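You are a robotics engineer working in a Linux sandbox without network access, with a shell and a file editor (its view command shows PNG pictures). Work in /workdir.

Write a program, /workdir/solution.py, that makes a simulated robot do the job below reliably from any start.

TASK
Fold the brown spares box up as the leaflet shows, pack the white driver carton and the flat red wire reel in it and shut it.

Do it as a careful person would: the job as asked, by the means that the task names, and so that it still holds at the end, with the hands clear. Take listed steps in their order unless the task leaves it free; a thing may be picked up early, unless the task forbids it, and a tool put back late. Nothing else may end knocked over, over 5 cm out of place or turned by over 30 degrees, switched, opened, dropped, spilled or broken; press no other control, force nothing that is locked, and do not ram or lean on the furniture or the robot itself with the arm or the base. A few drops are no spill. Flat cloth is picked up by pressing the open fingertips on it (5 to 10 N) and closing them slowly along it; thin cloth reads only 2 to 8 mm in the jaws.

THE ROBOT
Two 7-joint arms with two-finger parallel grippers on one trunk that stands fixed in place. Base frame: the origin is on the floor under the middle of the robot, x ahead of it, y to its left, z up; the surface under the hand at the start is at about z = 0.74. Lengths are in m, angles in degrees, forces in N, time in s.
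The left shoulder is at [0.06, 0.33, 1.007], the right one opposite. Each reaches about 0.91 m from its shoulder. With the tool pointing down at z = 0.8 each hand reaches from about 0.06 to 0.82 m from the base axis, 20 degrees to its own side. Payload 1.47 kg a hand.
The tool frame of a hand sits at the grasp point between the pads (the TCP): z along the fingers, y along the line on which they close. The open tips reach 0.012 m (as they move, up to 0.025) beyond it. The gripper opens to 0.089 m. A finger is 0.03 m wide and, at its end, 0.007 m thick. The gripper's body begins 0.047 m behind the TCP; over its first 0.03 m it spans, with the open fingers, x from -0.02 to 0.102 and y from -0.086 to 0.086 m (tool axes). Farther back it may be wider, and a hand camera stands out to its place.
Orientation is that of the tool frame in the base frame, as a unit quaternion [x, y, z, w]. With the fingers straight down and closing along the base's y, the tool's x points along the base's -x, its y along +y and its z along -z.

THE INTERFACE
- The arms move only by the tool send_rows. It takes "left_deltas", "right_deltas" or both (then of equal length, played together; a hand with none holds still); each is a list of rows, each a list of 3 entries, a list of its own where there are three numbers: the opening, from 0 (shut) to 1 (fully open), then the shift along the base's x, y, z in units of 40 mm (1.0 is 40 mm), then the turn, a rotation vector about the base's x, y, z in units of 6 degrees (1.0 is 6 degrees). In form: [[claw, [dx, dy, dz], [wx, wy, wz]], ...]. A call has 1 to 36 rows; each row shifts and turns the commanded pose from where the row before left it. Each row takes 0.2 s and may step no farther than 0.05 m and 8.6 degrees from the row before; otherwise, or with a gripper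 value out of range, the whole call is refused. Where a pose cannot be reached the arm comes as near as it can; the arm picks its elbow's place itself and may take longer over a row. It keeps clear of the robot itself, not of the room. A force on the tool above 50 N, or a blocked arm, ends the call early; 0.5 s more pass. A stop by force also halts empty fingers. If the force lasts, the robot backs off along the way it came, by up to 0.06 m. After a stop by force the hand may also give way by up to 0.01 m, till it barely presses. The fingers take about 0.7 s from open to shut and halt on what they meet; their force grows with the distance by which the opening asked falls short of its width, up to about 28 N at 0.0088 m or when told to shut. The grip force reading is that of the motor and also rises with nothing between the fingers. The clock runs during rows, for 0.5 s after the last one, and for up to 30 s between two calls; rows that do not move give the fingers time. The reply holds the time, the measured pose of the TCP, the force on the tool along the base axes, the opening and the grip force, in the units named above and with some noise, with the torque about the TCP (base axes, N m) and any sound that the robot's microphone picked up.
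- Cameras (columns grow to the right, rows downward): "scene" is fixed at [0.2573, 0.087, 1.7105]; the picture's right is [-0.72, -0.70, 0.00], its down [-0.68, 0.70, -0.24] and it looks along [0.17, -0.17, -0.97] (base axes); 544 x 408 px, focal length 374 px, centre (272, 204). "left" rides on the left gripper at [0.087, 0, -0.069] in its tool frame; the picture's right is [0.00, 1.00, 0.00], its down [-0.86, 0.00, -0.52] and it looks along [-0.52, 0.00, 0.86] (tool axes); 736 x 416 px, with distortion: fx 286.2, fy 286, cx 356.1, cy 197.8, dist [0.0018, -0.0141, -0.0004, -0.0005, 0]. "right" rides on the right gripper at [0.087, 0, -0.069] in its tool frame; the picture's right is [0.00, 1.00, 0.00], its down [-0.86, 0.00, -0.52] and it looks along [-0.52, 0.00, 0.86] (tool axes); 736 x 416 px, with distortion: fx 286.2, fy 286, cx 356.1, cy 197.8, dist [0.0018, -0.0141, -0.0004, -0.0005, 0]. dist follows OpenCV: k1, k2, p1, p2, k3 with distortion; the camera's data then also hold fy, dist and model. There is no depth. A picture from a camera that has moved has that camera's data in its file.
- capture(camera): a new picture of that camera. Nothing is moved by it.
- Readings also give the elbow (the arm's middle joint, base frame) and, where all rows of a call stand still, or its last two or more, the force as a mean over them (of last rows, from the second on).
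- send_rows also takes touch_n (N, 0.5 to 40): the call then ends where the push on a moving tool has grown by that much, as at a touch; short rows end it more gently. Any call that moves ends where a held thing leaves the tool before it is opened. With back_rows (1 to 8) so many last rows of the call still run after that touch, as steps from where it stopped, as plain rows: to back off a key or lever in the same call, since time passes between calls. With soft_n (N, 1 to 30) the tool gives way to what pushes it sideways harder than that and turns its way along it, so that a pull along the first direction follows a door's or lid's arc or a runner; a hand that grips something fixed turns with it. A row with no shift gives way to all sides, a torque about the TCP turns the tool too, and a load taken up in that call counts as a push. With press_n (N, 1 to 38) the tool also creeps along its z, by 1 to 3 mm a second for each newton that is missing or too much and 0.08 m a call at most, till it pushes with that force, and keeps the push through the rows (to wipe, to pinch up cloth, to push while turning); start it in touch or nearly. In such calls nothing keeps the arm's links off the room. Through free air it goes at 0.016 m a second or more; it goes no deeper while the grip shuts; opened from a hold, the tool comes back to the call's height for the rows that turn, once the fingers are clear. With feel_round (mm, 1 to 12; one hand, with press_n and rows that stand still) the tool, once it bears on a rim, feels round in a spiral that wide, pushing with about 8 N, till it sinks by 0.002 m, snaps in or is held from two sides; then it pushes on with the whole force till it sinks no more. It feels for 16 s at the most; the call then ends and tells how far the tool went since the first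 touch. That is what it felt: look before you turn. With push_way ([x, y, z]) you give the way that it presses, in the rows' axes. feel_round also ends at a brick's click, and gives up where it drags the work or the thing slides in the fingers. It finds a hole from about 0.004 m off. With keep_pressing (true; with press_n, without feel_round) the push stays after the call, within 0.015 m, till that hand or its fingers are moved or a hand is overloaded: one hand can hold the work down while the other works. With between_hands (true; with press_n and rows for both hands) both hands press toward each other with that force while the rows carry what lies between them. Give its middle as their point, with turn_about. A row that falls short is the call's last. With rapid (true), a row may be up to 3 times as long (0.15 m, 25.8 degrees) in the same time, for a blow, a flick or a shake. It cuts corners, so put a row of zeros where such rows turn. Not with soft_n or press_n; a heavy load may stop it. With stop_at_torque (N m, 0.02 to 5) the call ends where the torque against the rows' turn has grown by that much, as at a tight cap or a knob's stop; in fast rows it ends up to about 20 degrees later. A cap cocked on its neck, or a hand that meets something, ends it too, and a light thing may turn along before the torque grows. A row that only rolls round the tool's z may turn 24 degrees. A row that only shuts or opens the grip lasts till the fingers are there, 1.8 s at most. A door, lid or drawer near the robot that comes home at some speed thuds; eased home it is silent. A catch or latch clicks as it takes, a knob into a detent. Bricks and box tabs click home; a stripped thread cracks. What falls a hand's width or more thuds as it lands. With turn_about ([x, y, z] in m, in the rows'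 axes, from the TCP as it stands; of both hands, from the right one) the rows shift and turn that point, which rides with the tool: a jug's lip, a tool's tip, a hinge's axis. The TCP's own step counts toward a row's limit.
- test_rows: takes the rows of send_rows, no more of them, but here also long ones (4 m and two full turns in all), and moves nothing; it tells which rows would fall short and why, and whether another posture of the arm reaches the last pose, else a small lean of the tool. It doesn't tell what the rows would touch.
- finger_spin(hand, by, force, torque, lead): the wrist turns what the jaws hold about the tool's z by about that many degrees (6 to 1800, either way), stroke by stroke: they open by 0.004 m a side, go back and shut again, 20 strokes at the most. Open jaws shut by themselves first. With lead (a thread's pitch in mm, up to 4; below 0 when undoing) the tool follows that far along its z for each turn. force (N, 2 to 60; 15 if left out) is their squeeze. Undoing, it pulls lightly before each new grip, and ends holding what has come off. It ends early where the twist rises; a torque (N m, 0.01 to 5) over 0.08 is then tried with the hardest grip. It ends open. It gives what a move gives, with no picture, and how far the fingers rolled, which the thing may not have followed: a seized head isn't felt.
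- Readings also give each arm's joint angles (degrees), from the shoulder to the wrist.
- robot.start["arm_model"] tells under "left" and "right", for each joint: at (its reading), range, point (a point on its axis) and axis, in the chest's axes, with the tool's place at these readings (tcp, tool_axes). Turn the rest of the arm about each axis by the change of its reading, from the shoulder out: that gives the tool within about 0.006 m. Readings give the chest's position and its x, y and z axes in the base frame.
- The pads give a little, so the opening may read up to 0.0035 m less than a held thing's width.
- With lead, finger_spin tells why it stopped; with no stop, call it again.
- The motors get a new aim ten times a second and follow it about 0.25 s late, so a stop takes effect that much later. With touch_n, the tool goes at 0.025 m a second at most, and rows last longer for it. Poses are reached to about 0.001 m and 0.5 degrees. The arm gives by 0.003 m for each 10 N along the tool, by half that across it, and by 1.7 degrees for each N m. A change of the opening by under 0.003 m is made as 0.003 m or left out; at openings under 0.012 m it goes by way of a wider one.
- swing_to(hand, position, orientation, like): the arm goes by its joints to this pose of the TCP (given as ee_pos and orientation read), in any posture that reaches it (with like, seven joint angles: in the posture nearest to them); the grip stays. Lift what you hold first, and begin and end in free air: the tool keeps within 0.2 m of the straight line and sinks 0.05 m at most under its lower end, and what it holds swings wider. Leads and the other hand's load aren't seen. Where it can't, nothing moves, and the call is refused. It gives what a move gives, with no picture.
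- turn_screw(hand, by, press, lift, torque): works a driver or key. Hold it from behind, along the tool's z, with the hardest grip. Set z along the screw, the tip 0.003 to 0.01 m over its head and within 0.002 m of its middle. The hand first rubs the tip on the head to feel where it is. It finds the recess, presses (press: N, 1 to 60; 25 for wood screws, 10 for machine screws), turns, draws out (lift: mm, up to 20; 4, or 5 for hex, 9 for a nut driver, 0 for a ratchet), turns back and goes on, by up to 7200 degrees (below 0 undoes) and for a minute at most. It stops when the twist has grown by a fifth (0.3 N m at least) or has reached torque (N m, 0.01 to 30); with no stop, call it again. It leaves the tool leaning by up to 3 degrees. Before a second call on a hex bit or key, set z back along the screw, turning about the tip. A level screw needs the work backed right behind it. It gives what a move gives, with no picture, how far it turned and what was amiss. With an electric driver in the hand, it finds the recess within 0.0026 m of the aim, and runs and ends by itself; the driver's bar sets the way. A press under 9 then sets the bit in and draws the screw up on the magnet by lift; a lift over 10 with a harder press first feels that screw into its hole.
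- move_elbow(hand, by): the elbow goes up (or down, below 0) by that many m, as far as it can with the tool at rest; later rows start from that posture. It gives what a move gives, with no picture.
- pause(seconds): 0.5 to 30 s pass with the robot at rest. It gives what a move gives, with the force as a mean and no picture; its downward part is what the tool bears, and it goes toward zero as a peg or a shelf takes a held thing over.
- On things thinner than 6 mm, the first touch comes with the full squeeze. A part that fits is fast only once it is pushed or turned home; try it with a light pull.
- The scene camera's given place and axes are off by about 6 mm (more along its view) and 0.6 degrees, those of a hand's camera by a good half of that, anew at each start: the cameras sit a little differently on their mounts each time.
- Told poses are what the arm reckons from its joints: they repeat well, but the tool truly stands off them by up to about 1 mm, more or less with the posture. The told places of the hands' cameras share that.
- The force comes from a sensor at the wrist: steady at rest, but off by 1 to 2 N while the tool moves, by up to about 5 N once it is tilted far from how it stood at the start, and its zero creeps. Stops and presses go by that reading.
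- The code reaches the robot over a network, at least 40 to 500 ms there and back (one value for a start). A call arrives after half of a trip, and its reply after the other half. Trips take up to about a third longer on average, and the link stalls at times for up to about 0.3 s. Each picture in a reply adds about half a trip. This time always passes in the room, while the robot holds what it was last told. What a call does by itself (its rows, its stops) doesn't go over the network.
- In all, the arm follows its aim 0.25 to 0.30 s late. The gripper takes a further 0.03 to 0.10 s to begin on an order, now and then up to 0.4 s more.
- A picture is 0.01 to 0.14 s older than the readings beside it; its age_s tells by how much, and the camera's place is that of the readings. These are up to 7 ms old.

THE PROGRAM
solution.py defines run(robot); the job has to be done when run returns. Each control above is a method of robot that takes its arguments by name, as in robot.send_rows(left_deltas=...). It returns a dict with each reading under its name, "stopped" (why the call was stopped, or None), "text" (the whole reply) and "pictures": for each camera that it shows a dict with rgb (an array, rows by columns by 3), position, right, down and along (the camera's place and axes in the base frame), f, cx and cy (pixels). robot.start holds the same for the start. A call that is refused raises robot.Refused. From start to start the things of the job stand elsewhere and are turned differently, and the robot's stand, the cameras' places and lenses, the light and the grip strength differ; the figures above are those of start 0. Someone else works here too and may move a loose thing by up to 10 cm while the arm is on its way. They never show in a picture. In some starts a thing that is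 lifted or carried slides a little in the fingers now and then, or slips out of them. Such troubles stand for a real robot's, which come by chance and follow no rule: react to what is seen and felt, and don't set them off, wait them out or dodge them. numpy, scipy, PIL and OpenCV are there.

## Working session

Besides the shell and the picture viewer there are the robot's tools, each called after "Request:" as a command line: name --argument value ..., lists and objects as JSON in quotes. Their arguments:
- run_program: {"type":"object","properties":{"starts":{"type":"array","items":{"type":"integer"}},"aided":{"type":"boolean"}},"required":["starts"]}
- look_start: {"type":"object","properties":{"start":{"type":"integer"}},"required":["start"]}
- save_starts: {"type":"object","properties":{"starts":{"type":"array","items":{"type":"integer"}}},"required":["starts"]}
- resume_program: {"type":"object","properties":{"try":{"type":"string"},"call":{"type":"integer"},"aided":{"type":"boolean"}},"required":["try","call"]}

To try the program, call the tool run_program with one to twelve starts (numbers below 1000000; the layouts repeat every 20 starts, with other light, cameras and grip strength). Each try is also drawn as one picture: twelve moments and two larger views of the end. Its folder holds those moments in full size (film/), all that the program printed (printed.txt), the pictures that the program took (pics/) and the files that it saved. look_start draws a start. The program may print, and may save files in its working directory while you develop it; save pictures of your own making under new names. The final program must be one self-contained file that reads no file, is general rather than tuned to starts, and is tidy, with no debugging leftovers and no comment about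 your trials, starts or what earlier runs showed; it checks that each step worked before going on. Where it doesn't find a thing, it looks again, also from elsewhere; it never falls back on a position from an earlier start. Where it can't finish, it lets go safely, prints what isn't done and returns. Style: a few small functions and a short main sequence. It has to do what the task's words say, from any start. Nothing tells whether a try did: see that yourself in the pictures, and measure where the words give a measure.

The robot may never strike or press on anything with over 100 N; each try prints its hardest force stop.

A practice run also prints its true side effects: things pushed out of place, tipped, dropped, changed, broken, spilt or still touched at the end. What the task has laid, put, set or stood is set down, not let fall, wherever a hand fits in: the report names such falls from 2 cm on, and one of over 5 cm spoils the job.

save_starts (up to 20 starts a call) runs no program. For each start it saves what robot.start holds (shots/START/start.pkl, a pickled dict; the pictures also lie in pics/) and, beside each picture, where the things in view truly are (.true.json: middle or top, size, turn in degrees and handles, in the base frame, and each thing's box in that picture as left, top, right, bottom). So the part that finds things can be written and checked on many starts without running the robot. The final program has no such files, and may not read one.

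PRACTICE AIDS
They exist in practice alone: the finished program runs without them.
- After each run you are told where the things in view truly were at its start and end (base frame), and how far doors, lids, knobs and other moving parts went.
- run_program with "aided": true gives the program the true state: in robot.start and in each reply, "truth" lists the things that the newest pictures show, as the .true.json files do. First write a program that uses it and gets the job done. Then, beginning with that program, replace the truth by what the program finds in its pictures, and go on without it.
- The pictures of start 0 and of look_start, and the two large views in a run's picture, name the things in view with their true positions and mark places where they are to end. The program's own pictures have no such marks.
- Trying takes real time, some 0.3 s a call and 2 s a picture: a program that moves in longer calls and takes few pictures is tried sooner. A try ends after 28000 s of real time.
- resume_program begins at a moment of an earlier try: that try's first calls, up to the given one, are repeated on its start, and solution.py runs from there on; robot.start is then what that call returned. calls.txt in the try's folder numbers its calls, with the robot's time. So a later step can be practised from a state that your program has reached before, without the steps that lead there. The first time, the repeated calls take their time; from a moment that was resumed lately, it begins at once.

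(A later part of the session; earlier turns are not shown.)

```bash
cd /workdir && ls && ./bd final && wc solution.py && awk 'length>110' solution.py | head && cat solution.py
```

```text
__pycache__
bd
dev
ex
film
fitk.py
geo.py
kin.py
last
lf
lg
lp
mk
mont
pics
rect.py
runs
shots
sm
solution.py
src
start0
tmp
 1192  5966 47950 solution.py
"""Fold the spares box, pack the driver carton and the wire reel in it, and shut it.

Lengths are in mm, angles in degrees, forces in N; heights count from the table.
In the box's own frame the origin is the middle of its floor, x runs from the near side
to the far side and y from the lid to the front wall.
"""
from collections import namedtuple

import cv2
import numpy as np
from scipy.ndimage import map_coordinates
from scipy.optimize import minimize
from scipy.spatial.transform import Rotation

TABLE_Z = 740
OPEN = 88.7
UP = np.array([0, 0, 1.0])

Pose = namedtuple('Pose', 'tcp axes gap')


class Trouble(Exception):
    """A step did not work."""


# ---------------------------------------------------------------- geometry

def vec(*parts):
    return np.array(parts, float)


def sin(angle):
    return np.sin(np.radians(angle))


def cos(angle):
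    return np.cos(np.radians(angle))


def wrap(angle, period=360):
    return (angle + period / 2) % period - period / 2


def rotation(vector):
    return Rotation.from_rotvec(vector, degrees=True)


def tool(heading, lean=0, side=90):
    """Fingers down, the camera towards `heading`, the wrist leaning towards `side`."""
    upright = rotation(heading * UP) * rotation([180, 0, 0])
    return rotation(lean * vec(-sin(side), cos(side), 0)) * upright


def tip_reach(gap):
    """How far the fingertips stand out beyond the TCP."""
    return np.sqrt(55 ** 2 - (gap / 2 - 9) ** 2) - 30


class Place(namedtuple('Place', 'x y yaw')):
    """A frame on the table."""

    def way(self, direction):
        return rotation(self.yaw * UP).apply(direction)

    def point(self, local):
        return self.way(local) + [self.x, self.y, 0]

    def local(self, point):
        return rotation(-self.yaw * UP).apply(point - vec(self.x, self.y, 0))

    def child(self, x, y, yaw=0):
        return Place(*self.point([x, y, 0])[:2], self.yaw + yaw)

    def distance(self, other):
        return np.hypot(self.x - other.x, self.y - other.y)

    def tips(self, point, axes, gap=0, corner=(0, 0)):
        """The pose that has the fingertips' middle, or a `corner` off it, at this point."""
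        axes = rotation(self.yaw * UP) * axes
        return Pose(self.point(point) - axes.apply([*corner, tip_reach(gap)]), axes, gap)


BASE = Place(0, 0, 0)


# ---------------------------------------------------------------- hands

class Hand:
    def __init__(self, job, side):
        self.job, self.side = job, side
        self.sign = 1 if side == 'left' else -1
        self.gap = min(self.opening(), OPEN)
        self.mount = np.zeros(6)
        self.commanded, self.pressing = None, False

    def read(self, name):
        return np.array(self.job.reply[f'{self.side}_{name}'], float)

    def opening(self):
        return 1000 * float(self.read('opening'))

    def pose(self):
        tcp = 1000 * self.read('ee_pos') - TABLE_Z * UP
        return Pose(tcp, Rotation.from_quat(self.read('orientation')), self.gap)

    def tip(self, corner=(0, 0)):
        tcp, axes, _ = self.pose()
        return tcp + axes.apply([*corner, tip_reach(self.opening())])

    def loaded(self):
        return np.linalg.norm(self.read('ft_force')) > 2

    def aim(self, shift=(0, 0, 0), gap=None):
        """The commanded pose, from which the arm gives way under load, plus a shift."""
        tcp, axes, _ = self.commanded or self.pose()
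        if self.loaded() and not self.commanded:
            tcp = tcp - axes.apply(axes.inv().apply(self.read('ft_force')) * [0.15, 0.15, 0.33])
        return Pose(tcp + shift, axes, self.gap if gap is None else gap)

    def path(self, poses, step, turn):
        path = [self.aim()]
        for goal in poses:
            start = path[-1]
            shift = goal.tcp - start.tcp
            swing = (goal.axes * start.axes.inv()).as_rotvec(degrees=True)
            count = 1 + int(max(np.linalg.norm(shift) / step, np.linalg.norm(swing) / turn))
            path += [Pose(start.tcp + k * shift, rotation(k * swing) * start.axes,
                          start.gap + k * (goal.gap - start.gap))
                     for k in np.arange(1, count + 1) / count]
        return path

    def send(self, path, options):
        rows = [[float(np.clip(b.gap / OPEN, 0, 1)), ((b.tcp - a.tcp) / 40).tolist(),
                 ((b.axes * a.axes.inv()).as_rotvec(degrees=True) / 6).tolist()]
                for a, b in zip(path, path[1:])]
        releases = self.loaded() and path[-1].gap > path[0].gap
        reply = self.job.call('send_rows', **{self.side + '_deltas': rows}, **options)
        stop, self.gap = reply['stopped'] or '', path[-1].gap
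        self.pressing = 'keep_pressing' in options and not stop
        known = not stop and 'press_n' not in options
        self.commanded = path[-1] if known and (releases or self.loaded()) else None
        if 'blocked' in stop or 'limit' in stop and 'touch_n' not in options:
            raise Trouble(f'the {self.side} arm ran into something')
        if not stop and 'out of reach' in reply['text']:
            if np.linalg.norm(self.pose().tcp - path[-1].tcp) > 12:
                raise Trouble(f'the {self.side} arm cannot reach its place')
        return stop

    def go(self, *poses, step=30, turn=8, still=0, **options):
        """Move through the poses; returns why the move ended early, or ''."""
        path = self.path(poses, step, turn)
        path += path[-1:] * still
        while len(path) > 1:
            stop = self.send(path[:37], options)
            if 'held thing left' in stop:
                here = self.pose().tcp
                reached = np.argmin([np.linalg.norm(pose.tcp - here) for pose in path[1:37]])
                path = self.path(path[1 + reached:], step, turn)
            elif stop:
                return stop
            else:
                path = path[36:]
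        return ''

    def shape(self, *poses, **options):
        """Move through the poses, settling at each."""
        for pose in poses:
            self.go(pose, **options)

    def feel(self, pose, force=4, step=1.2):
        """Creep to the pose; true if something is touched on the way."""
        return 'force' in self.go(pose, step=step, touch_n=force)

    def lower(self, pose):
        """Creep to a pose that should be free."""
        if self.feel(pose, 10, step=3):
            raise Trouble(f'the {self.side} hand met something on its way down')

    def push(self, force, way, *poses, **options):
        self.go(*poses or [self.aim()], press_n=force, push_way=list(map(float, way)), **options)

    def grip(self, gap):
        self.go(self.aim(gap=gap), still=4)
        return self.opening()

    def rise(self, height=110):
        tcp, axes, gap = self.pose()
        lift = max(height - self.tip()[2], 0)
        self.shape(*(Pose(tcp + z * UP, axes, gap) for z in sorted({min(lift, 15), lift})))

    def swing(self, pose):
        """Go by the joints, into the posture with the elbow up and a little inward."""
        wrist = pose.tcp - 250 * pose.axes.apply(UP)
        ahead, inward = wrist[0] - 60, 330 - self.sign * wrist[1]
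        bearing, reach = np.degrees(np.arctan2(inward, ahead)), np.hypot(ahead, inward)
        x, y, _ = pose.axes.apply([1, 0, 0])
        like = [bearing - 25, np.interp(reach, [200, 700], [-45, 60]), 25,
                np.interp(reach, [200, 700], [165, 40]), 0, 70,
                wrap(bearing + self.sign * np.degrees(np.arctan2(y, x)))]
        self.commanded = None
        self.job.call('swing_to', hand=self.side, like=list(map(float, like)),
                      position=((pose.tcp + TABLE_Z * UP) / 1000).tolist(),
                      orientation=pose.axes.as_quat().tolist())

    def tuck_elbow(self):
        """Bring the elbow up, away from the wall."""
        if abs(self.read('elbow')[1]) > 0.36:
            self.job.call('move_elbow', hand=self.side, by=0.1)

    def shot(self):
        self.go(self.aim())
        return Shot(self.job.call('capture', camera=self.side)['pictures'][self.side], self.mount)


# ---------------------------------------------------------------- the blank

def strip(half, y0, y1):
    return [(-half, y0), (half, y0), (half, y1), (-half, y1)]


def blank_panels():
    """Each panel's parent, hinge on the flat blank (heading outward) and outline."""
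    tabs = [(x * s, y) for s in (1, -1)
            for x, y in ((88.5, 190.5), (69, 190.5), (66, 193.5), (35, 193.5), (32, 190.5))[::s]]
    panels = {
        'floor': (None, Place(0, -76.5, 90), strip(91.5, -76.5, 76.5)),
        'front wall': ('floor', Place(0, 76.5, 90), strip(93, 76.5, 131.5)),
        'wall top': ('front wall', Place(0, 131.5, 90), strip(88.5, 131.5, 138.2)),
        'inner wall': ('wall top', Place(0, 138.2, 90), [(-88.5, 138.2), (88.5, 138.2), *tabs]),
        'back wall': (None, Place(0, -76.5, -90), strip(93, -76.5, -131.5)),
        'lid': ('back wall', Place(0, -131.5, -90), strip(87, -131.5, -275)),
        'flap': ('lid', Place(0, -275, -90), [(-82, -275), (82, -275), (70, -321), (-70, -321)])}
    side = vec((91.5, -73), (146.5, -73), (146.5, 73), (91.5, 73))
    ear = vec((94.5, 73), (144.5, 73), (144.5, 113), (134.5, 132.7), (94.5, 132.7))
    wing = vec((87, -138.5), (97, -140), (106, -146.5), (118, -159.5), (126, -171.5),
               (134.5, -190), (134.5, -250), (87, -268))
    for name, s, heading in (('near', -1, 180), ('far', 1, 0)):
        panels[f'{name} side'] = ('floor', Place(91.5 * s, 20, heading), side * (s, 1))
        panels[f'{name} wing'] = ('lid', Place(87 * s, -210, heading), wing * (s, 1))
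        for end, t in (('front', 1), ('back', -1)):
            panels[f'{name} {end} ear'] = (f'{name} side', Place(0, 73 * t, 90 * t), ear * (s, t))
    return panels


PANELS = blank_panels()


def outlines(place, angles):
    """Points all round each panel of a box at this place, with its creases at these angles."""
    rings = []
    for name, (_, _, corners) in PANELS.items():
        closed = vec(*corners, corners[0])
        along = np.linspace(0, len(corners), 121)
        ring = np.c_[(*(np.interp(along, range(len(closed)), c) for c in closed.T), 0 * along)]
        while name:
            parent, hinge, _ = PANELS[name]
            if name in angles:
                pivot = hinge.point([0, 0, 0])
                ring = rotation(hinge.way([0, -angles[name], 0])).apply(ring - pivot) + pivot
            name = parent
        rings.append(ring + 2 * UP)
    return place.point(np.vstack(rings)).reshape(len(rings), -1, 3)


# ---------------------------------------------------------------- seeing

MAP_CORNER = vec(100, -750)
MAP_SIZE = (750, 1450)
CARD_TINT = 0.48


def blur(image, sigma):
    return cv2.GaussianBlur(image, (0, 0), sigma)


def cells(points):
    """Column and row of table points in a map."""
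    return np.round(points[..., :2] - MAP_CORNER).astype(np.int32)


class Shot:
    """A hand camera's picture, with its colours taken relative to the table's."""

    def __init__(self, picture, mount):
        self.picture, self.mount, self.slopes = picture, mount, {}
        logs = np.log(blur(np.float32(picture['rgb']), 0.7) + 4)
        self.light = logs[..., 1]
        red, yellow = logs[..., 0] - self.light, self.light - logs[..., 2]
        lit = self.light > 4.2
        counts = [np.mean(abs((red + yellow)[lit] - t) < 0.05) for t in np.arange(-0.5, 1, 0.02)]
        pairs = np.multiply(counts[:50], np.add(counts[24:74], 0.01))
        table = lit & (abs(red + yellow + 0.5 - 0.02 * np.argmax(pairs)) < 0.05)
        self.red, self.yellow = red - np.median(red[table]), yellow - np.median(yellow[table])
        self.card = np.clip((self.red + self.yellow) / CARD_TINT * 1.5 - 0.25, 0, 1)
        self.card *= (abs(self.red - 0.7 * self.yellow) < 0.25) & (self.light > 3.5)

    def pixels(self, points):
        camera = self.picture
        axes = rotation(self.mount[3:]).as_matrix() @ [camera[k] for k in ('right', 'down', 'along')]
        seen = (points + TABLE_Z * UP - 1000 * np.array(camera['position'])) @ axes.T + self.mount[:3]
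        x, y = (np.clip(seen[..., k] / np.maximum(seen[..., 2], 1), -1.7, 1.7) for k in (0, 1))
        k1, k2, p1, p2, k3 = camera.get('dist', np.zeros(5))
        r = x * x + y * y
        gain = 1 + r * (k1 + r * (k2 + r * k3))
        x, y = (x * gain + 2 * p1 * x * y + p2 * (r + 2 * x * x),
                y * gain + 2 * p2 * x * y + p1 * (r + 2 * y * y))
        return (camera['f'] * x + camera['cx'] - 0.5,
                camera.get('fy', camera['f']) * y + camera['cy'] - 0.5)

    def maps(self, height, *layers):
        """Layers of the picture laid out on the level at this height, one cell to a mm."""
        x, y = np.meshgrid(*(np.arange(n) + c for n, c in zip(MAP_SIZE, MAP_CORNER)))
        columns, rows = np.float32(self.pixels(np.stack([x, y, 0 * x + height], -1)))
        return [cv2.remap(np.float32(layer), columns, rows, cv2.INTER_LINEAR) for layer in layers]

    def segments(self, rings):
        """The outlines in the picture: their pieces' middles and outward normals."""
        x, y = self.pixels(rings)
        dx, dy = np.diff(x), np.diff(y)
        x, y = x[:, :-1] + dx / 2, y[:, :-1] + dy / 2
        sense = np.sign((x * dy - y * dx).sum(1, keepdims=True))
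        return np.array([y, x]), sense * np.array([-dx, dy])

    def rim(self, rings):
        """Which pieces of the outlines have no other panel just outside them."""
        covered = np.zeros(self.card.shape, np.uint8)
        for ring in np.stack(self.pixels(rings), -1):
            cv2.fillPoly(covered, [np.int32(16 * ring)], 1, shift=4)
        middles, normals = self.segments(rings)
        outside = middles + 2.5 * normals / (np.hypot(*normals) + 1e-9)
        return map_coordinates(covered, outside, order=0) == 0

    def match(self, rings, rim, sigma=1.5):
        """How many pixels of the rim lie on a border between card and background."""
        if sigma not in self.slopes:
            self.slopes[sigma] = np.gradient(blur(self.card, sigma) * sigma * -2.5)
        middles, normals = (part[:, rim] for part in self.segments(rings))
        return sum(map_coordinates(slope, middles, order=1, output=float) @ normal
                   for slope, normal in zip(self.slopes[sigma], normals))


def climb(score, count):
    """The nearest top of a score, from zero, first on blurred and then on sharp pictures."""
    best = np.zeros(count)
    for sigma in (8, 3, 1.5):
        best = minimize(lambda x: -score(x, sigma) / 100, best, method='L-BFGS-B',
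                        bounds=[(x - 3 * sigma, x + 3 * sigma) for x in best],
                        options={'eps': 0.02, 'ftol': 1e-5}).x
    return best


def fit_box(shots, guess, angles, loose=()):
    """The box's place and its loose panels' angles, found from a guess, and how well they match."""
< truncated lines 379-815 >
...brace=-8)
    fold_panel(job, job.right, 'near side', 55, 138, 80, force=14, dwell=20)


def slide_blank(job):
    """Take the blank by its near side and slide it to the work place."""
    hand = job.right
    stand_by(job.left)
    hand.go(job.box.tips((-60, 0, 170), tool(90)))
    look(job, hand, 'near side')
    straddle(hand, job.box.child(-95, 0, 90), 15, 50)
    pinch(hand, job.box.child(-91.5, 0, 90), 15, 'near side')
    drawn_in = job.box._replace(x=min(job.box.x - 15, job.goal.x))
    hand.go(*(place.tips((-91.5, 0, 15), tool(90)) for place in (drawn_in, job.goal)),
            step=12, turn=3, still=2)
    hand.grip(40)
    job.box = job.goal
    hand.rise()
    hand.go(job.box.tips((0, -80, 170), tool(90)))
    look(job, hand, 'near side')
    if job.box.distance(job.goal) > 15:
        raise Trouble('the blank did not come along')


def turn_outward(job):
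    """Pin the blank with the left hand and roll the right one round for the far side."""
    if not job.left.pressing:
        turn_round(job, -130)
        job.right.go(job.box.tips((80, -130, 170), tool(180)))
        hold_down(job, job.left, 62, 30)


def fold_far_side(job):
    turn_outward(job)
    fold_panel(job, job.right, 'far side', 55, 138, 80, force=14, dwell=20)


def half_finger(axes, way):
    """How far the shut fingers stand out from their middle in this direction."""
    x, y, _ = abs(axes.inv().apply(way))
    return max(15 * x + 6 * y, 8 * x + 13 * y)


def fold_ear(job, hand, side, end, heading):
    """Sweep an ear in round its side's end until it nearly lies against the side."""
    s, t = (-1 if side == 'near' else 1), (-1 if end == 'back' else 1)
    name, axes = f'{side} {end} ear', tool(heading, 6 * s, 0)

    def at(a, shift=(0, 0, 0)):
        along, face = vec(-s * sin(a), t * cos(a), 0), vec(-s * cos(a), -t * sin(a), 0)
        behind = 38 * along - (1.5 + half_finger(axes, face)) * face
        height = np.interp(a, (0, 105, 162), (16, 25, 14))  # rising keeps the ear off the floor
        return job.box.tips(vec(93 * s, 73 * t, height) + behind + shift, axes)
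    for _ in range(3):
        hand.go(at(0, (22 * s, 0, 100)), at(0, (22 * s, 0, 56)))
        hand.lower(at(0, (22 * s, 0, 0)))
        hand.go(*map(at, np.linspace(0, 162, 15)), step=12, still=3)
        hand.go(*map(at, range(142, 60, -20)), at(65, (0, 0, 90)), step=20)
        job.angles[name] = 88
        if look(job, hand, name) > 45:
            return
    raise Trouble(f'the {name} does not stay in')


def straighten_side(job, s, heading):
    """Tip a side back upright, until its ears stand on the floor."""
    def at(out, z):
        axes = tool(heading)
        return job.box.tips((s * (93 + half_finger(axes, [1, 0, 0]) + out), 45, z), axes)
    job.left.go(at(22, 110), at(22, 35), at(6, 35), step=20)
    job.left.feel(at(-8, 35), 6)
    job.left.go(at(12, 35), at(12, 110), step=25)


def fold_back_ears(job):
    turn_outward(job)
    fold_ear(job, job.right, 'far', 'back', 180)
    turn_round(job, -140)
    fold_ear(job, job.right, 'near', 'back', 0)


def hold_floor(job):
    """Change over: the right hand pins the floor and the left one is free to work."""
    if not job.right.pressing:
        job.right.go(job.box.tips((0, -150, 170), tool(0, -30)))
        job.left.rise()
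        job.left.go(job.box.tips((0, 170, 140), tool(45)))
        hold_down(job, job.right, -20, -30, 30)


def fold_front_ears(job):
    hold_floor(job)
    for side, s, heading in (('far', 1, 125), ('near', -1, 45)):
        fold_ear(job, job.left, side, 'front', heading)
        straighten_side(job, s, heading)


def raise_front_wall(job):
    """Crease the inner wall, and by it as a handle lift the front wall."""
    hand = job.left
    hold_floor(job)
    job.edges = []
    fold_panel(job, hand, 'wall top', 59, 125, 53, heading=0, arcs=(65, 65))
    if job.edges:  # the felt edge trues the box's place
        job.box = job.box.child(0, np.clip(job.box.local(job.edges[0])[1] - FELT_EDGE, -3, 3))
    straddle(hand, job.box.child(0, 150), 25, 70)
    pinch(hand, job.box.child(0, 134), 25, 'inner wall')
    hand.go(*(job.box.tips((0, 80 + 54 * cos(a), 25 + 50 * sin(a)), tool(0))
              for a in np.linspace(7.5, 75, 10)), step=8, still=2)
    hand.shape(hand.aim(job.box.way([0, 25, 0]), 80), step=5, still=2)
    hand.rise(125)
    job.angles['front wall'] = 34


def outside(job, y, z, lean, gap):
    """The left hand over the front wall, with the tip of its outer finger at y and z."""
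    return job.box.tips((0, y, z), tool(0, lean), gap, (0, -gap / 2))


def roll_inner_wall(job):
    """Stand the front wall up with one finger and roll the inner wall over the ears with the other."""
    hand = job.left
    hand.go(outside(job, 195, 110, 25, 48), outside(job, 195, 48, 25, 48))
    hand.shape(outside(job, 130, 48, 25, 48), outside(job, 79.5, 48, 25, 48), step=6)
    hand.shape(outside(job, 79, 47, 15, 48), outside(job, 78.5, 45, 5, 48), step=2, turn=2)
    for gap, z in ((48, 38), (46, 30), (39, 23), (31, 17.5), (24, 15)):
        hand.shape(outside(job, 78.5, z, 0, gap), step=2, turn=2)


def squeeze_inner_wall(job):
    """Squeeze the inner wall upright; rocking the hand lifts its tabs over the floor."""
    hand = job.left

    def shut(lean, width):
        return outside(job, 78.5, 15, lean, width)._replace(gap=0)
    for _ in range(4):
        width = hand.opening()
        hand.shape(outside(job, 78.5, 15, -6, width + 5), shut(-6, width), turn=3, still=3)
        hand.shape(shut(12, width - 6), turn=2, still=1)
        hand.grip(22)
        hand.shape(outside(job, 79, 15, 0, 22), shut(0, 10), turn=3, still=3)
        if hand.opening() < 11:
            return
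    raise Trouble('the inner wall does not go upright')


def seat_tabs(job):
    """Press on the front wall's top, so that the tabs go home in their slots."""
    hand = job.left

    def at(z, gap):
        return job.box.tips((0, 73, z), tool(0), gap)
    hand.grip(24)
    hand.shape(at(80, 24), at(72, 0), step=10)
    hand.feel(at(50, 0))
    hand.go(hand.aim(-13 * UP), step=1.5, still=3)
    hand.rise(80)


def lock_front_wall(job):
    hold_floor(job)
    for _ in range(4):
        if job.clicks < 2:
            roll_inner_wall(job)
            squeeze_inner_wall(job)
            seat_tabs(job)
    if job.clicks < 2:
        raise Trouble('the tabs did not click into their slots')
    job.angles.update({'near side': 90, 'far side': 90, 'front wall': 90, 'wall top': 88, 'inner wall': 92})


def hold_front_wall(job):
    hand = job.left
    hand.rise()
    straddle(hand, job.box.child(0, 73), 30, 44)
    hand.shape(job.box.tips((0, 73, 17), tool(0), 16), step=4)
    if not 8 < hand.grip(0) < 11:
        raise Trouble('the front wall is not in the fingers')


def hold_lid(job):
    """Pin the lid to the table with the left hand."""
    if not job.left.pressing:
        job.left.grip(30)
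        hold_down(job, job.left, -165, 20)


def ray(angle):
    return vec(0, cos(angle), sin(angle))


def lift_flap(job):
    """Slide the box along to give the lid room, and lift the flap's edge off the table."""
    job.right.rise()
    job.right.go(job.box.tips((0, -250, 150), tool(0)))
    hold_front_wall(job)
    job.box = job.goal._replace(y=PACKING_Y)
    job.left.go(job.box.tips((0, 73, 17), tool(0), 10)._replace(gap=0), step=10, turn=3)
    hold_lid(job)
    fold_panel(job, job.right, 'flap', 46, 60, 18, heading=0)


def on_flap(job, angle, gap=0):
    """The right hand on the flap, with the back wall and the lid in line at this angle."""
    crease, lean = vec(0, -76.5, 1.5) + 199 * ray(180 - angle), angle / 3 - 25
    return job.box.tips(crease + 17 * ray(90 - lean), tool(0, lean), gap)


def take_flap(job):
    """Hook the lifted flap's edge with one finger, tip it up and pinch it."""
    hand = job.right

    def at(point):
        return job.box.tips(point, tool(0, -25), 40, (0, 21.5))
    hand.rise()
    hand.swing(at((0, -324, 110)))
    hand.go(at((0, -324, 110)), at((0, -324, 40)))
    hand.lower(at((0, -324, 8)))
    hand.go(*(at(vec(0, -275, 1.5) + 46 * ray(180 - a) - 20 * ray(115)) for a in range(33, 66, 8)), step=4)
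    hand.shape(on_flap(job, 2.5), step=4, still=4)
    if not 1.5 < hand.opening() < 5:
        raise Trouble('the flap is not in the fingers')


def fold_back_wall(job):
    """Draw the back wall up by the flap, which sets its crease, and let it down again."""
    hand = job.right
    hold_front_wall(job)
    take_flap(job)
    hand.go(*(on_flap(job, angle) for angle in range(4, 93, 4)), still=5)
    hand.go(*(on_flap(job, angle) for angle in range(84, 35, -8)), on_flap(job, 36, 50))
    hand.rise(230)
    hand.go(job.box.tips((-30, -200, 230), tool(0)))
    refit(job, hand.shot(), [{'back wall': 28, 'lid': 1}, {'back wall': 3, 'lid': 20}])
    if job.angles['back wall'] < 22:
        raise Trouble('the back wall has not taken its crease')


def fold_wings(job):
    hold_lid(job)
    job.angles.update({'floor': 26, 'back wall': 0, 'lid': 0})
    fold_panel(job, job.right, 'flap', 46, 120, 50, heading=0)
    fold_panel(job, job.right, 'near wing', 47.5, 166, 82)
    turn_round(job, -310)
    fold_panel(job, job.right, 'far wing', 47.5, 166, 82)
    turn_round(job, -310)


def overlook(job):
    """Look at the box from above with the left hand; returns how far its floor is tipped."""
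    job.left.rise(150)
    job.left.go(job.box.tips((20, -30, 200), tool(0)))
    refit(job, job.left.shot(), [{'floor': 27, 'back wall': 0}, {'floor': 0, 'back wall': 28}])
    return job.angles['floor']


def right_box(job):
    """Pinning the lid may tip the box back; press its floor down on the table again."""
    hand = job.left
    stand_by(job.right)
    for _ in range(4):
        tilt = overlook(job)
        if tilt < 6:
            return
        way = [job.box.tips(vec(0, -76.5, 5) + 70 * ray(a), tool(-90)) for a in (tilt + 25, tilt / 2, 0)]
        hand.go(job.box.tips((0, -30, 160), tool(-90)), way[0])
        hand.go(*way[1:], step=3, still=2, touch_n=10)
    raise Trouble('the box does not stand on its floor')


# ---------------------------------------------------------------- packing and shutting

LID_HINGE = vec(0, -76.5, 56.5)
SHUT = {'back wall': 88, 'lid': 90}
SPRUNG = {'back wall': 50, 'lid': 45}  # where a lid that was not tucked in comes to rest


def pack(job):
    for name, x in (('carton', -35), ('reel', 42)):
        put(job, name, job.box.child(x, 0), 76, 7)


def behind_lid(job, point, gap=0, depth=7):
    """The right hand leaning back, with the tip of the finger nearer the box at this point."""
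    return job.box.tips(point, tool(0, -35), gap, (0, -gap / 2 - depth))


def on_lid(job, angle, out=55, down=0):
    """The right hand with one finger on the lid, open by this angle, and one behind the back wall."""
    point = LID_HINGE + out * ray(angle) + ray(angle + 90) * (1.5 + max(0, 6 * sin(angle - 35)))
    return behind_lid(job, point - down * UP, 60, 0)


def push_lid_over(job):
    """Bring the back wall upright and the lid over the box; a creased lid is pushed low down."""
    hand = job.right
    if job.angles['lid'] > 20:
        way = [behind_lid(job, point, 60, 0) for point in ((0, -240, 150), (0, -220, 68), (0, -65, 68))]
        over = []
    else:
        arc = [vec(0, -76.5, 1.5) + 178 * ray(180 - a) for a in np.linspace(3, 90, 16)]
        way = [behind_lid(job, point) for point in ((0, -335, 150), (0, -335, 13), *arc)]
        over = [(75, 130), (72, 110), (72, 80), (70, 55), (55, 55), (45, 55), (35, 55)]
    hand.swing(way[0])
    hand.go(*way[:2])
    hand.go(*way[2:], step=12, still=5)
    job.angles.update(SPRUNG)
    hand.shape(*(on_lid(job, *spot) for spot in (*over, (25, 55))), step=5, touch_n=15)


def sink_lid(job, down):
    """Press the lid down, and again if it catches."""
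    for _ in range(3):
        if not job.right.go(on_lid(job, 25, down=down), step=1.5, touch_n=18, still=2):
            return


def tuck_lid(job):
    """Push the lid over against the left hand, which then tucks the flap in."""
    left, crease = job.left, LID_HINGE + 143.5 * ray(26)

    def front(point, lean):
        return job.box.tips(point, tool(90, lean), 30, (-15, 0))
    left.go(front((0, 100, 120), 30), front((0, 100, 35), 30))
    left.go(front((0, 78.5, 35), 30), step=5)
    push_lid_over(job)
    left.go(front((0, 115, 45), 30), front((0, 115, 92), 10), step=20)
    left.go(*(front(crease + 46 * ray(a) - 10 * UP, 10) for a in range(-21, -70, -8)),
            front((0, 63, 66), 10), step=6, still=2)
    sink_lid(job, 16)
    left.go(front((0, 100, 80), 10), front((0, 150, 140), 10), step=10)
    sink_lid(job, 26.5)
    job.right.shape(job.right.aim(job.box.way([0, -15, 25])), step=5)


def looks_shut(job):
    """With both hands off it, the box has a shut box's outline and hides its contents."""
    stand_by(job.right)
    job.left.go(job.box.tips((-20, 0, 220), tool(0, 20, 180)))
    shot = job.left.shot()
    refit(job, shot, [SHUT, SPRUNG], (0, 20))
    covered = not any(find(shot) for find in FINDERS.values())
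    return covered and job.angles['back wall'] + job.angles['lid'] > 172


def press_lid(job):
    """Press the tucked lid's front down level with the walls; true if it gets there."""
    def at(z):
        return job.box.tips((0, 45, z), tool(0))
    job.left.go(at(120), at(80))
    job.left.feel(at(57), 12)
    level = job.left.tip()[2] < 62
    job.left.rise()
    return level


def shut_lid(job):
    overlook(job)
    for _ in range(4):
        tuck_lid(job)
        if looks_shut(job) and press_lid(job):
            return
    raise Trouble('the lid does not stay shut')


def let_go(job):
    for hand in (job.right, job.left):
        try:
            hand.grip(min(hand.opening() + 20, OPEN) if hand.opening() > 1 else 0)
            hand.rise(200)
        except (Trouble, job.robot.Refused):
            print(f'The {hand.side} hand could not be lifted clear.')


def attempt(job, step):
    """Do a step; after a trouble, let go, find the box again and try anew."""
    for count in range(4):
        job.searched = count > 0
        try:
            if job.searched:
                let_go(job)
                search_box(job)
            step(job)
            return True
        except (Trouble, job.robot.Refused) as reason:
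            print(f'Trouble: {reason}.')
    return False


STEPS = [calibrate, clear_place, fold_near_side, slide_blank, fold_far_side, fold_back_ears,
         fold_front_ears, raise_front_wall, lock_front_wall, lift_flap, fold_back_wall,
         fold_wings, right_box, pack, shut_lid]


def run(robot):
    job = Job(robot)
    for index, step in enumerate(STEPS):
        if not attempt(job, step):
            print('Not done:', ', '.join(later.__name__.replace('_', ' ') for later in STEPS[index:]))
            break
    else:
        print('The box is folded, packed and shut.')
    let_go(job)
```

```bash
cd /workdir && sed -n 375,820p solution.py
```

```text
def fit_mount(shots, place):
    """Correct a camera's seat on the hand so that its views of the flat blank agree."""
    mount, rims = shots[0].mount, [shot.rim(outlines(place, {})) for shot in shots]

    def score(x, sigma):
        mount[:] = x[3:] * [1, 1, 2, 0.1, 0.1, 0.1]
        rings = outlines(place.child(x[0], x[1], x[2] / 3), {})
        return sum(shot.match(rings, rim, sigma) for shot, rim in zip(shots, rims)) - 0.3 * x[3:] @ x[3:]
    best = climb(score, 9)
    score(best, 1.5)
    return place.child(best[0], best[1], best[2] / 3)


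def footprint(place, margin=0):
    """A map of what the flat blank covers."""
    mask = np.zeros(MAP_SIZE[::-1], np.uint8)
    for ring in cells(outlines(place, {})):
        cv2.fillPoly(mask, [ring], 1)
        cv2.polylines(mask, [ring], True, 1, 2 * margin + 1)
    return mask


def disc(place, radius):
    """A map of the table within this radius of a place."""
    rows, columns = np.ogrid[:MAP_SIZE[1], :MAP_SIZE[0]]
    column, row = cells(vec(*place))
    return np.hypot(columns - column, rows - row) < radius


def shadows(shots, rings):
    """Where raised outlines appear on the table, as seen by each of the cameras."""
    eyes = [1000 * np.array(shot.picture['position']) - TABLE_Z * UP for shot in shots]
    return np.vstack([eye + (rings - eye) * eye[2] / (eye[2] - rings[..., 2:]) for eye in eyes])


def find_box(shots, angles, last=None):
    """The place of the box, folded to these angles, searched over the whole table; or None."""
    card = np.max([shot.maps(0, shot.card)[0] for shot in shots], 0)
    card = np.pad(blur(card, 2)[::5, ::5], 90) - np.float32(0.5)
    middle, found = last or Place(450, 0, 0), []
    for yaw in range(-180, 180, 5):
        shape = np.zeros((181, 181), np.float32)
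        for ring in shadows(shots, outlines(middle._replace(yaw=yaw), angles)):
            cv2.fillPoly(shape, [np.int32((ring[:, :2] - middle[:2]) / 5 + 90.5)], 1)
        _, top, _, cell = cv2.minMaxLoc(cv2.matchTemplate(card, shape, cv2.TM_CCORR))
        found.append((2 * top / shape.sum(), Place(*MAP_CORNER + 5 * vec(*cell), yaw)))
    guesses = [place for share, place in sorted(found)[-3:] if share > 0.4]
    fits = [fit_box(shots, place, angles) for place in guesses + [last] * bool(guesses and last)]
    return max(fits, key=lambda fit: fit[2])[0] if fits else None


def patches(mask, least, most):
    """Outlines of the mask's patches with an area in this range, largest first."""
    mask = cv2.morphologyEx(np.uint8(mask), cv2.MORPH_CLOSE, np.ones((3, 3)))
    found = cv2.findContours(mask, cv2.RETR_EXTERNAL, cv2.CHAIN_APPROX_NONE)[0]
    found = [c for c in found if least < cv2.contourArea(cv2.convexHull(c)) < most]
    return sorted(found, key=cv2.contourArea, reverse=True)


def find_reel(shot):
    """The reel's place, by the red disc on its top, or None."""
    red, = shot.maps(17, np.where(shot.light > 2.5, shot.red - shot.yellow, 0))
    for patch in patches(red > 0.55, 1100, 3200):
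        filled = cv2.fillPoly(np.zeros(red.shape, np.uint8), [patch], 1)
        _, radius, _, cell = cv2.minMaxLoc(cv2.distanceTransform(filled, cv2.DIST_L2, 0))
        if 18 < radius < 28:
            return Place(*MAP_CORNER + cell, 0)
    return None


def find_carton(shot):
    """The carton's place, by the green stripe along one long edge of its top, or None."""
    green, light = shot.maps(17, np.where(shot.light > 3.5, -shot.red, 0), shot.light)
    for patch in patches(green > 0.2, 800, 1900):
        cell, (length, width), yaw = cv2.minAreaRect(patch)
        if width > length:
            length, width, yaw = width, length, yaw + 90
        if 70 < length < 90 and 10 < width < 22:
            stripe = Place(*MAP_CORNER + cell, wrap(yaw, 180))
            beside = [cells(stripe.point([(x, s * y, 0) for x in range(-36, 37, 2) for y in (11, 14)]))
                      for s in (1, -1)]
            one, other = (np.median(map_coordinates(light, c.T[::-1], order=0)) for c in beside)
            return stripe.child(0, 18.3 if one > other else -18.3)
    return None


def clutter(shots):
    """A map of where no picture shows bare table."""
    bare = []
    for shot in shots:
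        rough = np.hypot(*np.gradient(blur(shot.light, 1))) > 0.025
        plain = ~rough & (np.hypot(blur(shot.red, 2), blur(shot.yellow, 2)) < 0.15) & (shot.light > 4)
        bare.append(cv2.erode(shot.maps(0, plain)[0], np.ones((9, 9))))
    return np.max(bare, 0) < 0.5


def walled(blocked):
    """The map, also blocked behind each obstacle and in front of the table's edge."""
    near, far = cells(vec((300, 0), (500, 0)))[:, 0]
    blocked = cv2.morphologyEx(np.uint8(blocked), cv2.MORPH_CLOSE, np.ones((25, 1)))
    for part in (blocked[:, near::-1], blocked[:, far:]):
        part[:] = np.maximum.accumulate(part, 1)
    return blocked > 0


def best_spot(blocked, shape, room, wish, region):
    """Where in the region the shape's points have this much room, nearest to the wish."""
    outside, inside = (cv2.distanceTransform(np.uint8(m), cv2.DIST_L2, 5) for m in (~blocked, blocked))
    free = outside - inside

    def merit(place):
        column, row = cells(shape + place[:2]).T
        least = map_coordinates(free, [row, column], order=0).min()
        return min(least, room) - 0.05 * place.distance(wish)
    (x0, x1), (y0, y1) = region
    return max((Place(x, y, 0) for x in np.arange(x0, x1, 4) for y in np.arange(y0, y1, 4)), key=merit)


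# ---------------------------------------------------------------- the job's state

FINDERS = {'reel': find_reel, 'carton': find_carton}
ITEM_WIDTH = 52
PACKING_Y = 115
FELT_EDGE = 192


class Job:
    def __init__(self, robot):
        self.robot, self.reply = robot, robot.start
        self.left, self.right = Hand(self, 'left'), Hand(self, 'right')
        self.box, self.goal, self.angles, self.items = None, None, {}, {}
        self.clicks, self.edges, self.searched = 0, [], False

    def call(self, control, **arguments):
        reply = getattr(self.robot, control)(**arguments)
        self.reply = {**self.reply, **reply}
        self.clicks += str(reply.get('heard')).count('click')
        return reply

    def loose(self):
        """The angles of the panels whose lean changes by itself."""
        names = ('floor', 'back wall') if 'inner wall' in self.angles else ('near side', 'far side')
        return {name: self.angles.get(name, 0) for name in names}

    def hinge(self, name):
        return self.box.child(*PANELS[name][1])


def stand_by(hand):
    hand.rise(120)
    hand.go(BASE.tips((430, 330 * hand.sign, 230), tool(0), hand.gap))
    hand.tuck_elbow()


def survey(job, shift=0):
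    """Pictures of the whole table from both hands."""
    for hand in (job.left, job.right):
        hand.tuck_elbow()
        hand.rise(300)
        hand.swing(BASE.tips((440, 180 * hand.sign + shift, 310), tool(0, 30, 180)))
        hand.grip(0)
    return [job.left.shot(), job.right.shot()]


def search(job, what, find):
    """What `find` makes of the table, looked at from several places if need be."""
    for shift in (0, 120, -80):
        shots = survey(job, shift)
        found = find(shots)
        if found:
            return found, shots
    raise Trouble(f'the {what} is nowhere to be seen')


def search_box(job):
    job.box, shots = search(job, 'box', lambda shots: find_box(shots, job.angles, job.box))
    return shots


def find_item(name, shots):
    return next(filter(None, map(FINDERS[name], shots)), None)


def search_item(job, name):
    return search(job, name, lambda shots: find_item(name, shots))[0]


def refit(job, shot, guesses, shifts=(0,)):
    """Take over the box's best fit to the picture, from these guesses at its loose creases."""
    fits = [fit_box([shot], job.box.child(0, y), {**job.angles, **guess}, guess)
            for guess in guesses for y in shifts]
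    place, angles, score = max(fits, key=lambda fit: fit[2])
    if score < (150 if job.searched else 320):
        raise Trouble('the box is not where it was')
    job.box, job.angles = place, angles


def look(job, hand, name):
    """Find the box again from above; returns the angle of the named crease."""
    hand.rise(170)
    shot = hand.shot()
    refit(job, shot, [job.loose()])
    refit(job, shot, [{**job.loose(), name: fit_angle(shot, job.box, {name: 0, **job.angles}, name)}])
    return job.angles[name]


# ---------------------------------------------------------------- carrying

def sight(job, name, twist):
    """Hover over an item until it is seen to lie still under the hand; returns the grasp."""
    hand = job.left
    for _ in range(5):
        place, carton = job.items[name], job.items['carton']
        if name == 'reel':
            bearing = np.degrees(np.arctan2(carton.y - place.y, carton.x - place.x))
            place = place._replace(yaw=twist + (bearing if place.distance(carton) < 130 else 0))
        grasp = place._replace(yaw=wrap(place.yaw, 180))
        hand.rise(120)
        hand.go(grasp.tips((0, 0, 130), tool(0), 84))
        seen = FINDERS[name](hand.shot())
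        job.items[name] = seen or search_item(job, name)
        if seen and seen.distance(place) < 25:
            turn = wrap(seen.yaw - grasp.yaw, 180) if name == 'carton' else 0
            return seen._replace(yaw=grasp.yaw + turn)
    raise Trouble(f'the {name} could not be sighted')


def carry(job, name, grasp, goal, height):
    """Pick an item up, take it to the goal and set it down; if that fails, bring it back."""
    hand = job.left

    def at(place, z, gap=ITEM_WIDTH - 10):
        return place.tips((0, 0, z), tool(0), ITEM_WIDTH)._replace(gap=gap)

    def held():
        return abs(hand.opening() - ITEM_WIDTH) < 5
    hand.go(at(grasp, 70, 84))
    if hand.feel(at(grasp, 4, 84), 8, step=3):
        return
    hand.grip(ITEM_WIDTH - 10)
    before = goal.child(0, 150) if height > 40 and goal.distance(grasp) > 180 else grasp
    try:
        for pose in (at(grasp, 26), at(before, 26), at(before, height), at(goal, height)):
            if held():
                hand.go(pose, step=25)
        if held():
            hand.lower(at(goal, 22))
            job.items[name] = goal
    except Trouble:
        hand.rise(height)
        hand.go(at(grasp, height), at(grasp, 26), step=15)
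        raise
    finally:
        if held():
            hand.feel(hand.aim(-hand.tip()[2] * UP))
        hand.grip(ITEM_WIDTH + 16)


def put(job, name, goal, height, margin):
    """Bring an item to the goal and see that it lies there."""
    for twist in (0, 0, 0, 45, -45, 90, 0):
        grasp = sight(job, name, twist)
        askew = abs(wrap(grasp.yaw - goal.yaw, 180)) if name == 'carton' else 0
        if max(grasp.distance(goal), askew) < margin:
            return
        carry(job, name, grasp, goal, height)
    raise Trouble(f'the {name} could not be moved')


# ---------------------------------------------------------------- the work place

def calibrate(job):
    """Find the blank, and true each hand's camera on it from four sides."""
    search_box(job)
    for hand, other, y in ((job.left, job.right, max(job.box.y, -30)), (job.right, job.left, job.box.y - 50)):
        stand_by(other)
        shots = []
        for x, side, heading in ((0, -50, -90), (45, -60, 0), (45, 60, 0), (0, 90, 90)):
            hand.go(BASE.tips((job.box.x + x, y + side, 190), tool(heading)))
            shots.append(hand.shot())
        job.box = fit_mount(shots, find_box(shots, {}) or job.box)


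def work_shape():
    """The blank's outline, and the lanes off it that the fingers and cameras use."""
    lanes = [((146, 20), (182, 20)), ((-146, -115), (170, -115)),
             ((0, 190), (0, 226)), ((80, 190), (75, 240))]
    blank = outlines(BASE, {'near side': 90})[:, ::4, :2]
    return np.vstack([*blank, *(np.linspace(*lane, 5) for lane in lanes)])


def clear_place(job):
    """Choose a place where both hands have room round the blank, and set the items aside."""
    for _ in range(4):
        shots = search_box(job)
        for name in FINDERS:
            job.items[name] = find_item(name, shots) or search_item(job, name)
        blocked = clutter(shots) & ~np.bool_(footprint(job.box, 14))
        blocked &= ~disc(job.items['carton'], 75) & ~disc(job.items['reel'], 55)
        job.goal = goal = job.goal or best_spot(walled(blocked), work_shape(), 10, Place(445, 20, 0),
                                                ((365, 500), (0, 30)))
        in_way = [name for name, place in job.items.items() if place.y < goal.y + 285]
        if not in_way:
            return
        stand_by(job.right)
        for name in in_way:
            other, = (place for key, place in job.items.items() if key != name)
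            spot = best_spot(blocked | disc(other, 40), np.zeros((1, 2)), 75,
                             Place(goal.x - 70, goal.y + (420 if name == 'reel' else 300), 0),
                             ((320, 480), (goal.y + 305, 600)))
            put(job, name, spot, 26, 15)
    raise Trouble('the items are still in the way')


# ---------------------------------------------------------------- folding

def hold_down(job, hand, y, lean, force=35, brace=0):
    """Pin the card to the table at y, braced along x, and keep pressing while the other hand works."""
    def at(z):
        return job.box.tips((0, y, z), tool(0, lean))
    if hand.pressing:
        return
    hand.rise()
    hand.go(at(120), at(70))
    hand.lower(at(16))
    if not hand.feel(at(-5)):
        raise Trouble('the box could not be held down')
    hand.go(hand.aim(job.box.way([brace, 0, -0.48 * force])), step=2)
    hand.push(force, -UP, still=8, keep_pressing=True)


def pry(hand, hinge, length, heading, force, arc):
    """Lift a flat panel by pressing on its cut edge; true if the edge came along."""
    corner, inward = (-15 * cos(heading), 0), hinge.way([-1, 0, 0])
    sag = 1.4 * inward[0] * UP  # the arm dips as it pushes away from the trunk

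    def at(x, z):
        return hinge.tips((x, 0, z), tool(heading), 0, corner)
    hand.go(at(length + 6, 25))
    hand.lower(at(length + 6, 7))
    hand.feel(at(length + 6, -6))
    table = hand.tip()[2]
    hand.go(hand.aim(0.7 * UP), hand.aim(0.7 * UP + 14 * inward), step=1, touch_n=5)
    down = (table - 0.2 - hand.tip()[2]) * UP
    hand.go(hand.aim(down), hand.aim(down + 2 * inward))
    hand.push(force, inward, hand.aim(sag), step=0.3, still=5)
    hand.job.edges.append(hand.tip(corner))
    hand.push(force, inward, *(hand.aim(hinge.way([cos(a) - 1, 0, sin(a)]) * length)
                               for a in np.linspace(0, arc, 17)[1:]))
    load = hand.read('ft_force')
    hand.go(at(length + 8, 0.6 * length), step=10)
    return (hand.read('ft_force') - load) @ inward > 1.5


def bend(hand, hinge, length, heading, top, dwell):
    """Get under a lifted panel and bend it over to the top angle, which sets its crease."""
    def at(x, z):
        return hinge.tips((x, 0, z + 1.5), tool(heading), 0, (-15 * cos(heading), 0))

    def behind(a):
        if a < 90:
            return at((length - 2) * cos(a) + 1.5 * sin(a), max(2, length * sin(a) - 11 - 12 * cos(a)))
        return at((length - 11) * cos(a) + 1.5 * sin(a), (length - 11) * sin(a) - 1.5 * cos(a))
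    hand.go(at(length + 7, 15))
    hand.go(at(length + 7, 3), step=4)
    hand.go(*map(behind, np.linspace(20, top, top // 8)), step=8, still=3)
    if dwell:
        hand.push(9, hinge.way([-sin(top), 0, cos(top)]), still=10)
        hand.job.call('pause', seconds=dwell)
    out = 30 if top > 90 else length + 7
    hand.go(*map(behind, range(top - 15, 89, -15)), at(out, length - 11), at(out, 110), step=15)


def fold_panel(job, hand, name, length, top, least, heading=180, force=12, dwell=0, arcs=(50,)):
    """Fold a panel up until it is seen to rest at the least angle or more."""
    for count in range(7):
        hand.rise()
        hand.go(job.hinge(name).tips((20 if heading else -30, 0, 170), tool(heading)))
        angle = look(job, hand, name)
        if angle >= least:
            return
        hinge = job.hinge(name)
        hand.go(hinge.tips((length + 21, 0, 120), tool(heading)))
        lifted = angle > 12
        if not lifted:
            for arc in arcs:
                lifted = pry(hand, hinge, length, heading, force + count % 3, arc)
        if lifted:
            bend(hand, hinge, length, heading, top + (4 if angle > least - 15 else 0), dwell)
            job.angles[name] = least + 4
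    raise Trouble(f'the {name} does not stay up')


def turn_round(job, y):
    """Roll the right hand by way of the quarter turn that its wrist allows."""
    job.right.go(job.box.tips((0, y, 130), tool(90)))


def straddle(hand, place, z, gap):
    """Come down with the open fingers either side of a standing panel."""
    def at(height):
        return place.tips((0, 0, height), tool(0))._replace(gap=gap)
    hand.go(at(110), at(z + 45))
    hand.lower(at(z))


def pinch(hand, place, z, name):
    hand.shape(place.tips((0, 0, z), tool(0)), step=4, still=4)
    if not 1.5 < hand.opening() < 5:
        raise Trouble(f'the {name} is not in the fingers')


def fold_near_side(job):
    stand_by(job.right)
    hold_down(job, job.left, 62, 30, brace=-8)
    fold_panel(job, job.right, 'near side', 55, 138, 80, force=14, dwell=20)


def slide_blank(job):
    """Take the blank by its near side and slide it to the work place."""
    hand = job.right
    stand_by(job.left)
    hand.go(job.box.tips((-60, 0, 170), tool(90)))
    look(job, hand, 'near side')
    straddle(hand, job.box.child(-95, 0, 90), 15, 50)
    pinch(hand, job.box.child(-91.5, 0, 90), 15, 'near side')
    drawn_in = job.box._replace(x=min(job.box.x - 15, job.goal.x))
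    hand.go(*(place.tips((-91.5, 0, 15), tool(90)) for place in (drawn_in, job.goal)),
            step=12, turn=3, still=2)
    hand.grip(40)
    job.box = job.goal
    hand.rise()
    hand.go(job.box.tips((0, -80, 170), tool(90)))
    look(job, hand, 'near side')
    if job.box.distance(job.goal) > 15:
        raise Trouble('the blank did not come along')


def turn_outward(job):
    """Pin the blank with the left hand and roll the right one round for the far side."""
    if not job.left.pressing:
        turn_round(job, -130)
        job.right.go(job.box.tips((80, -130, 170), tool(180)))
        hold_down(job, job.left, 62, 30)
```

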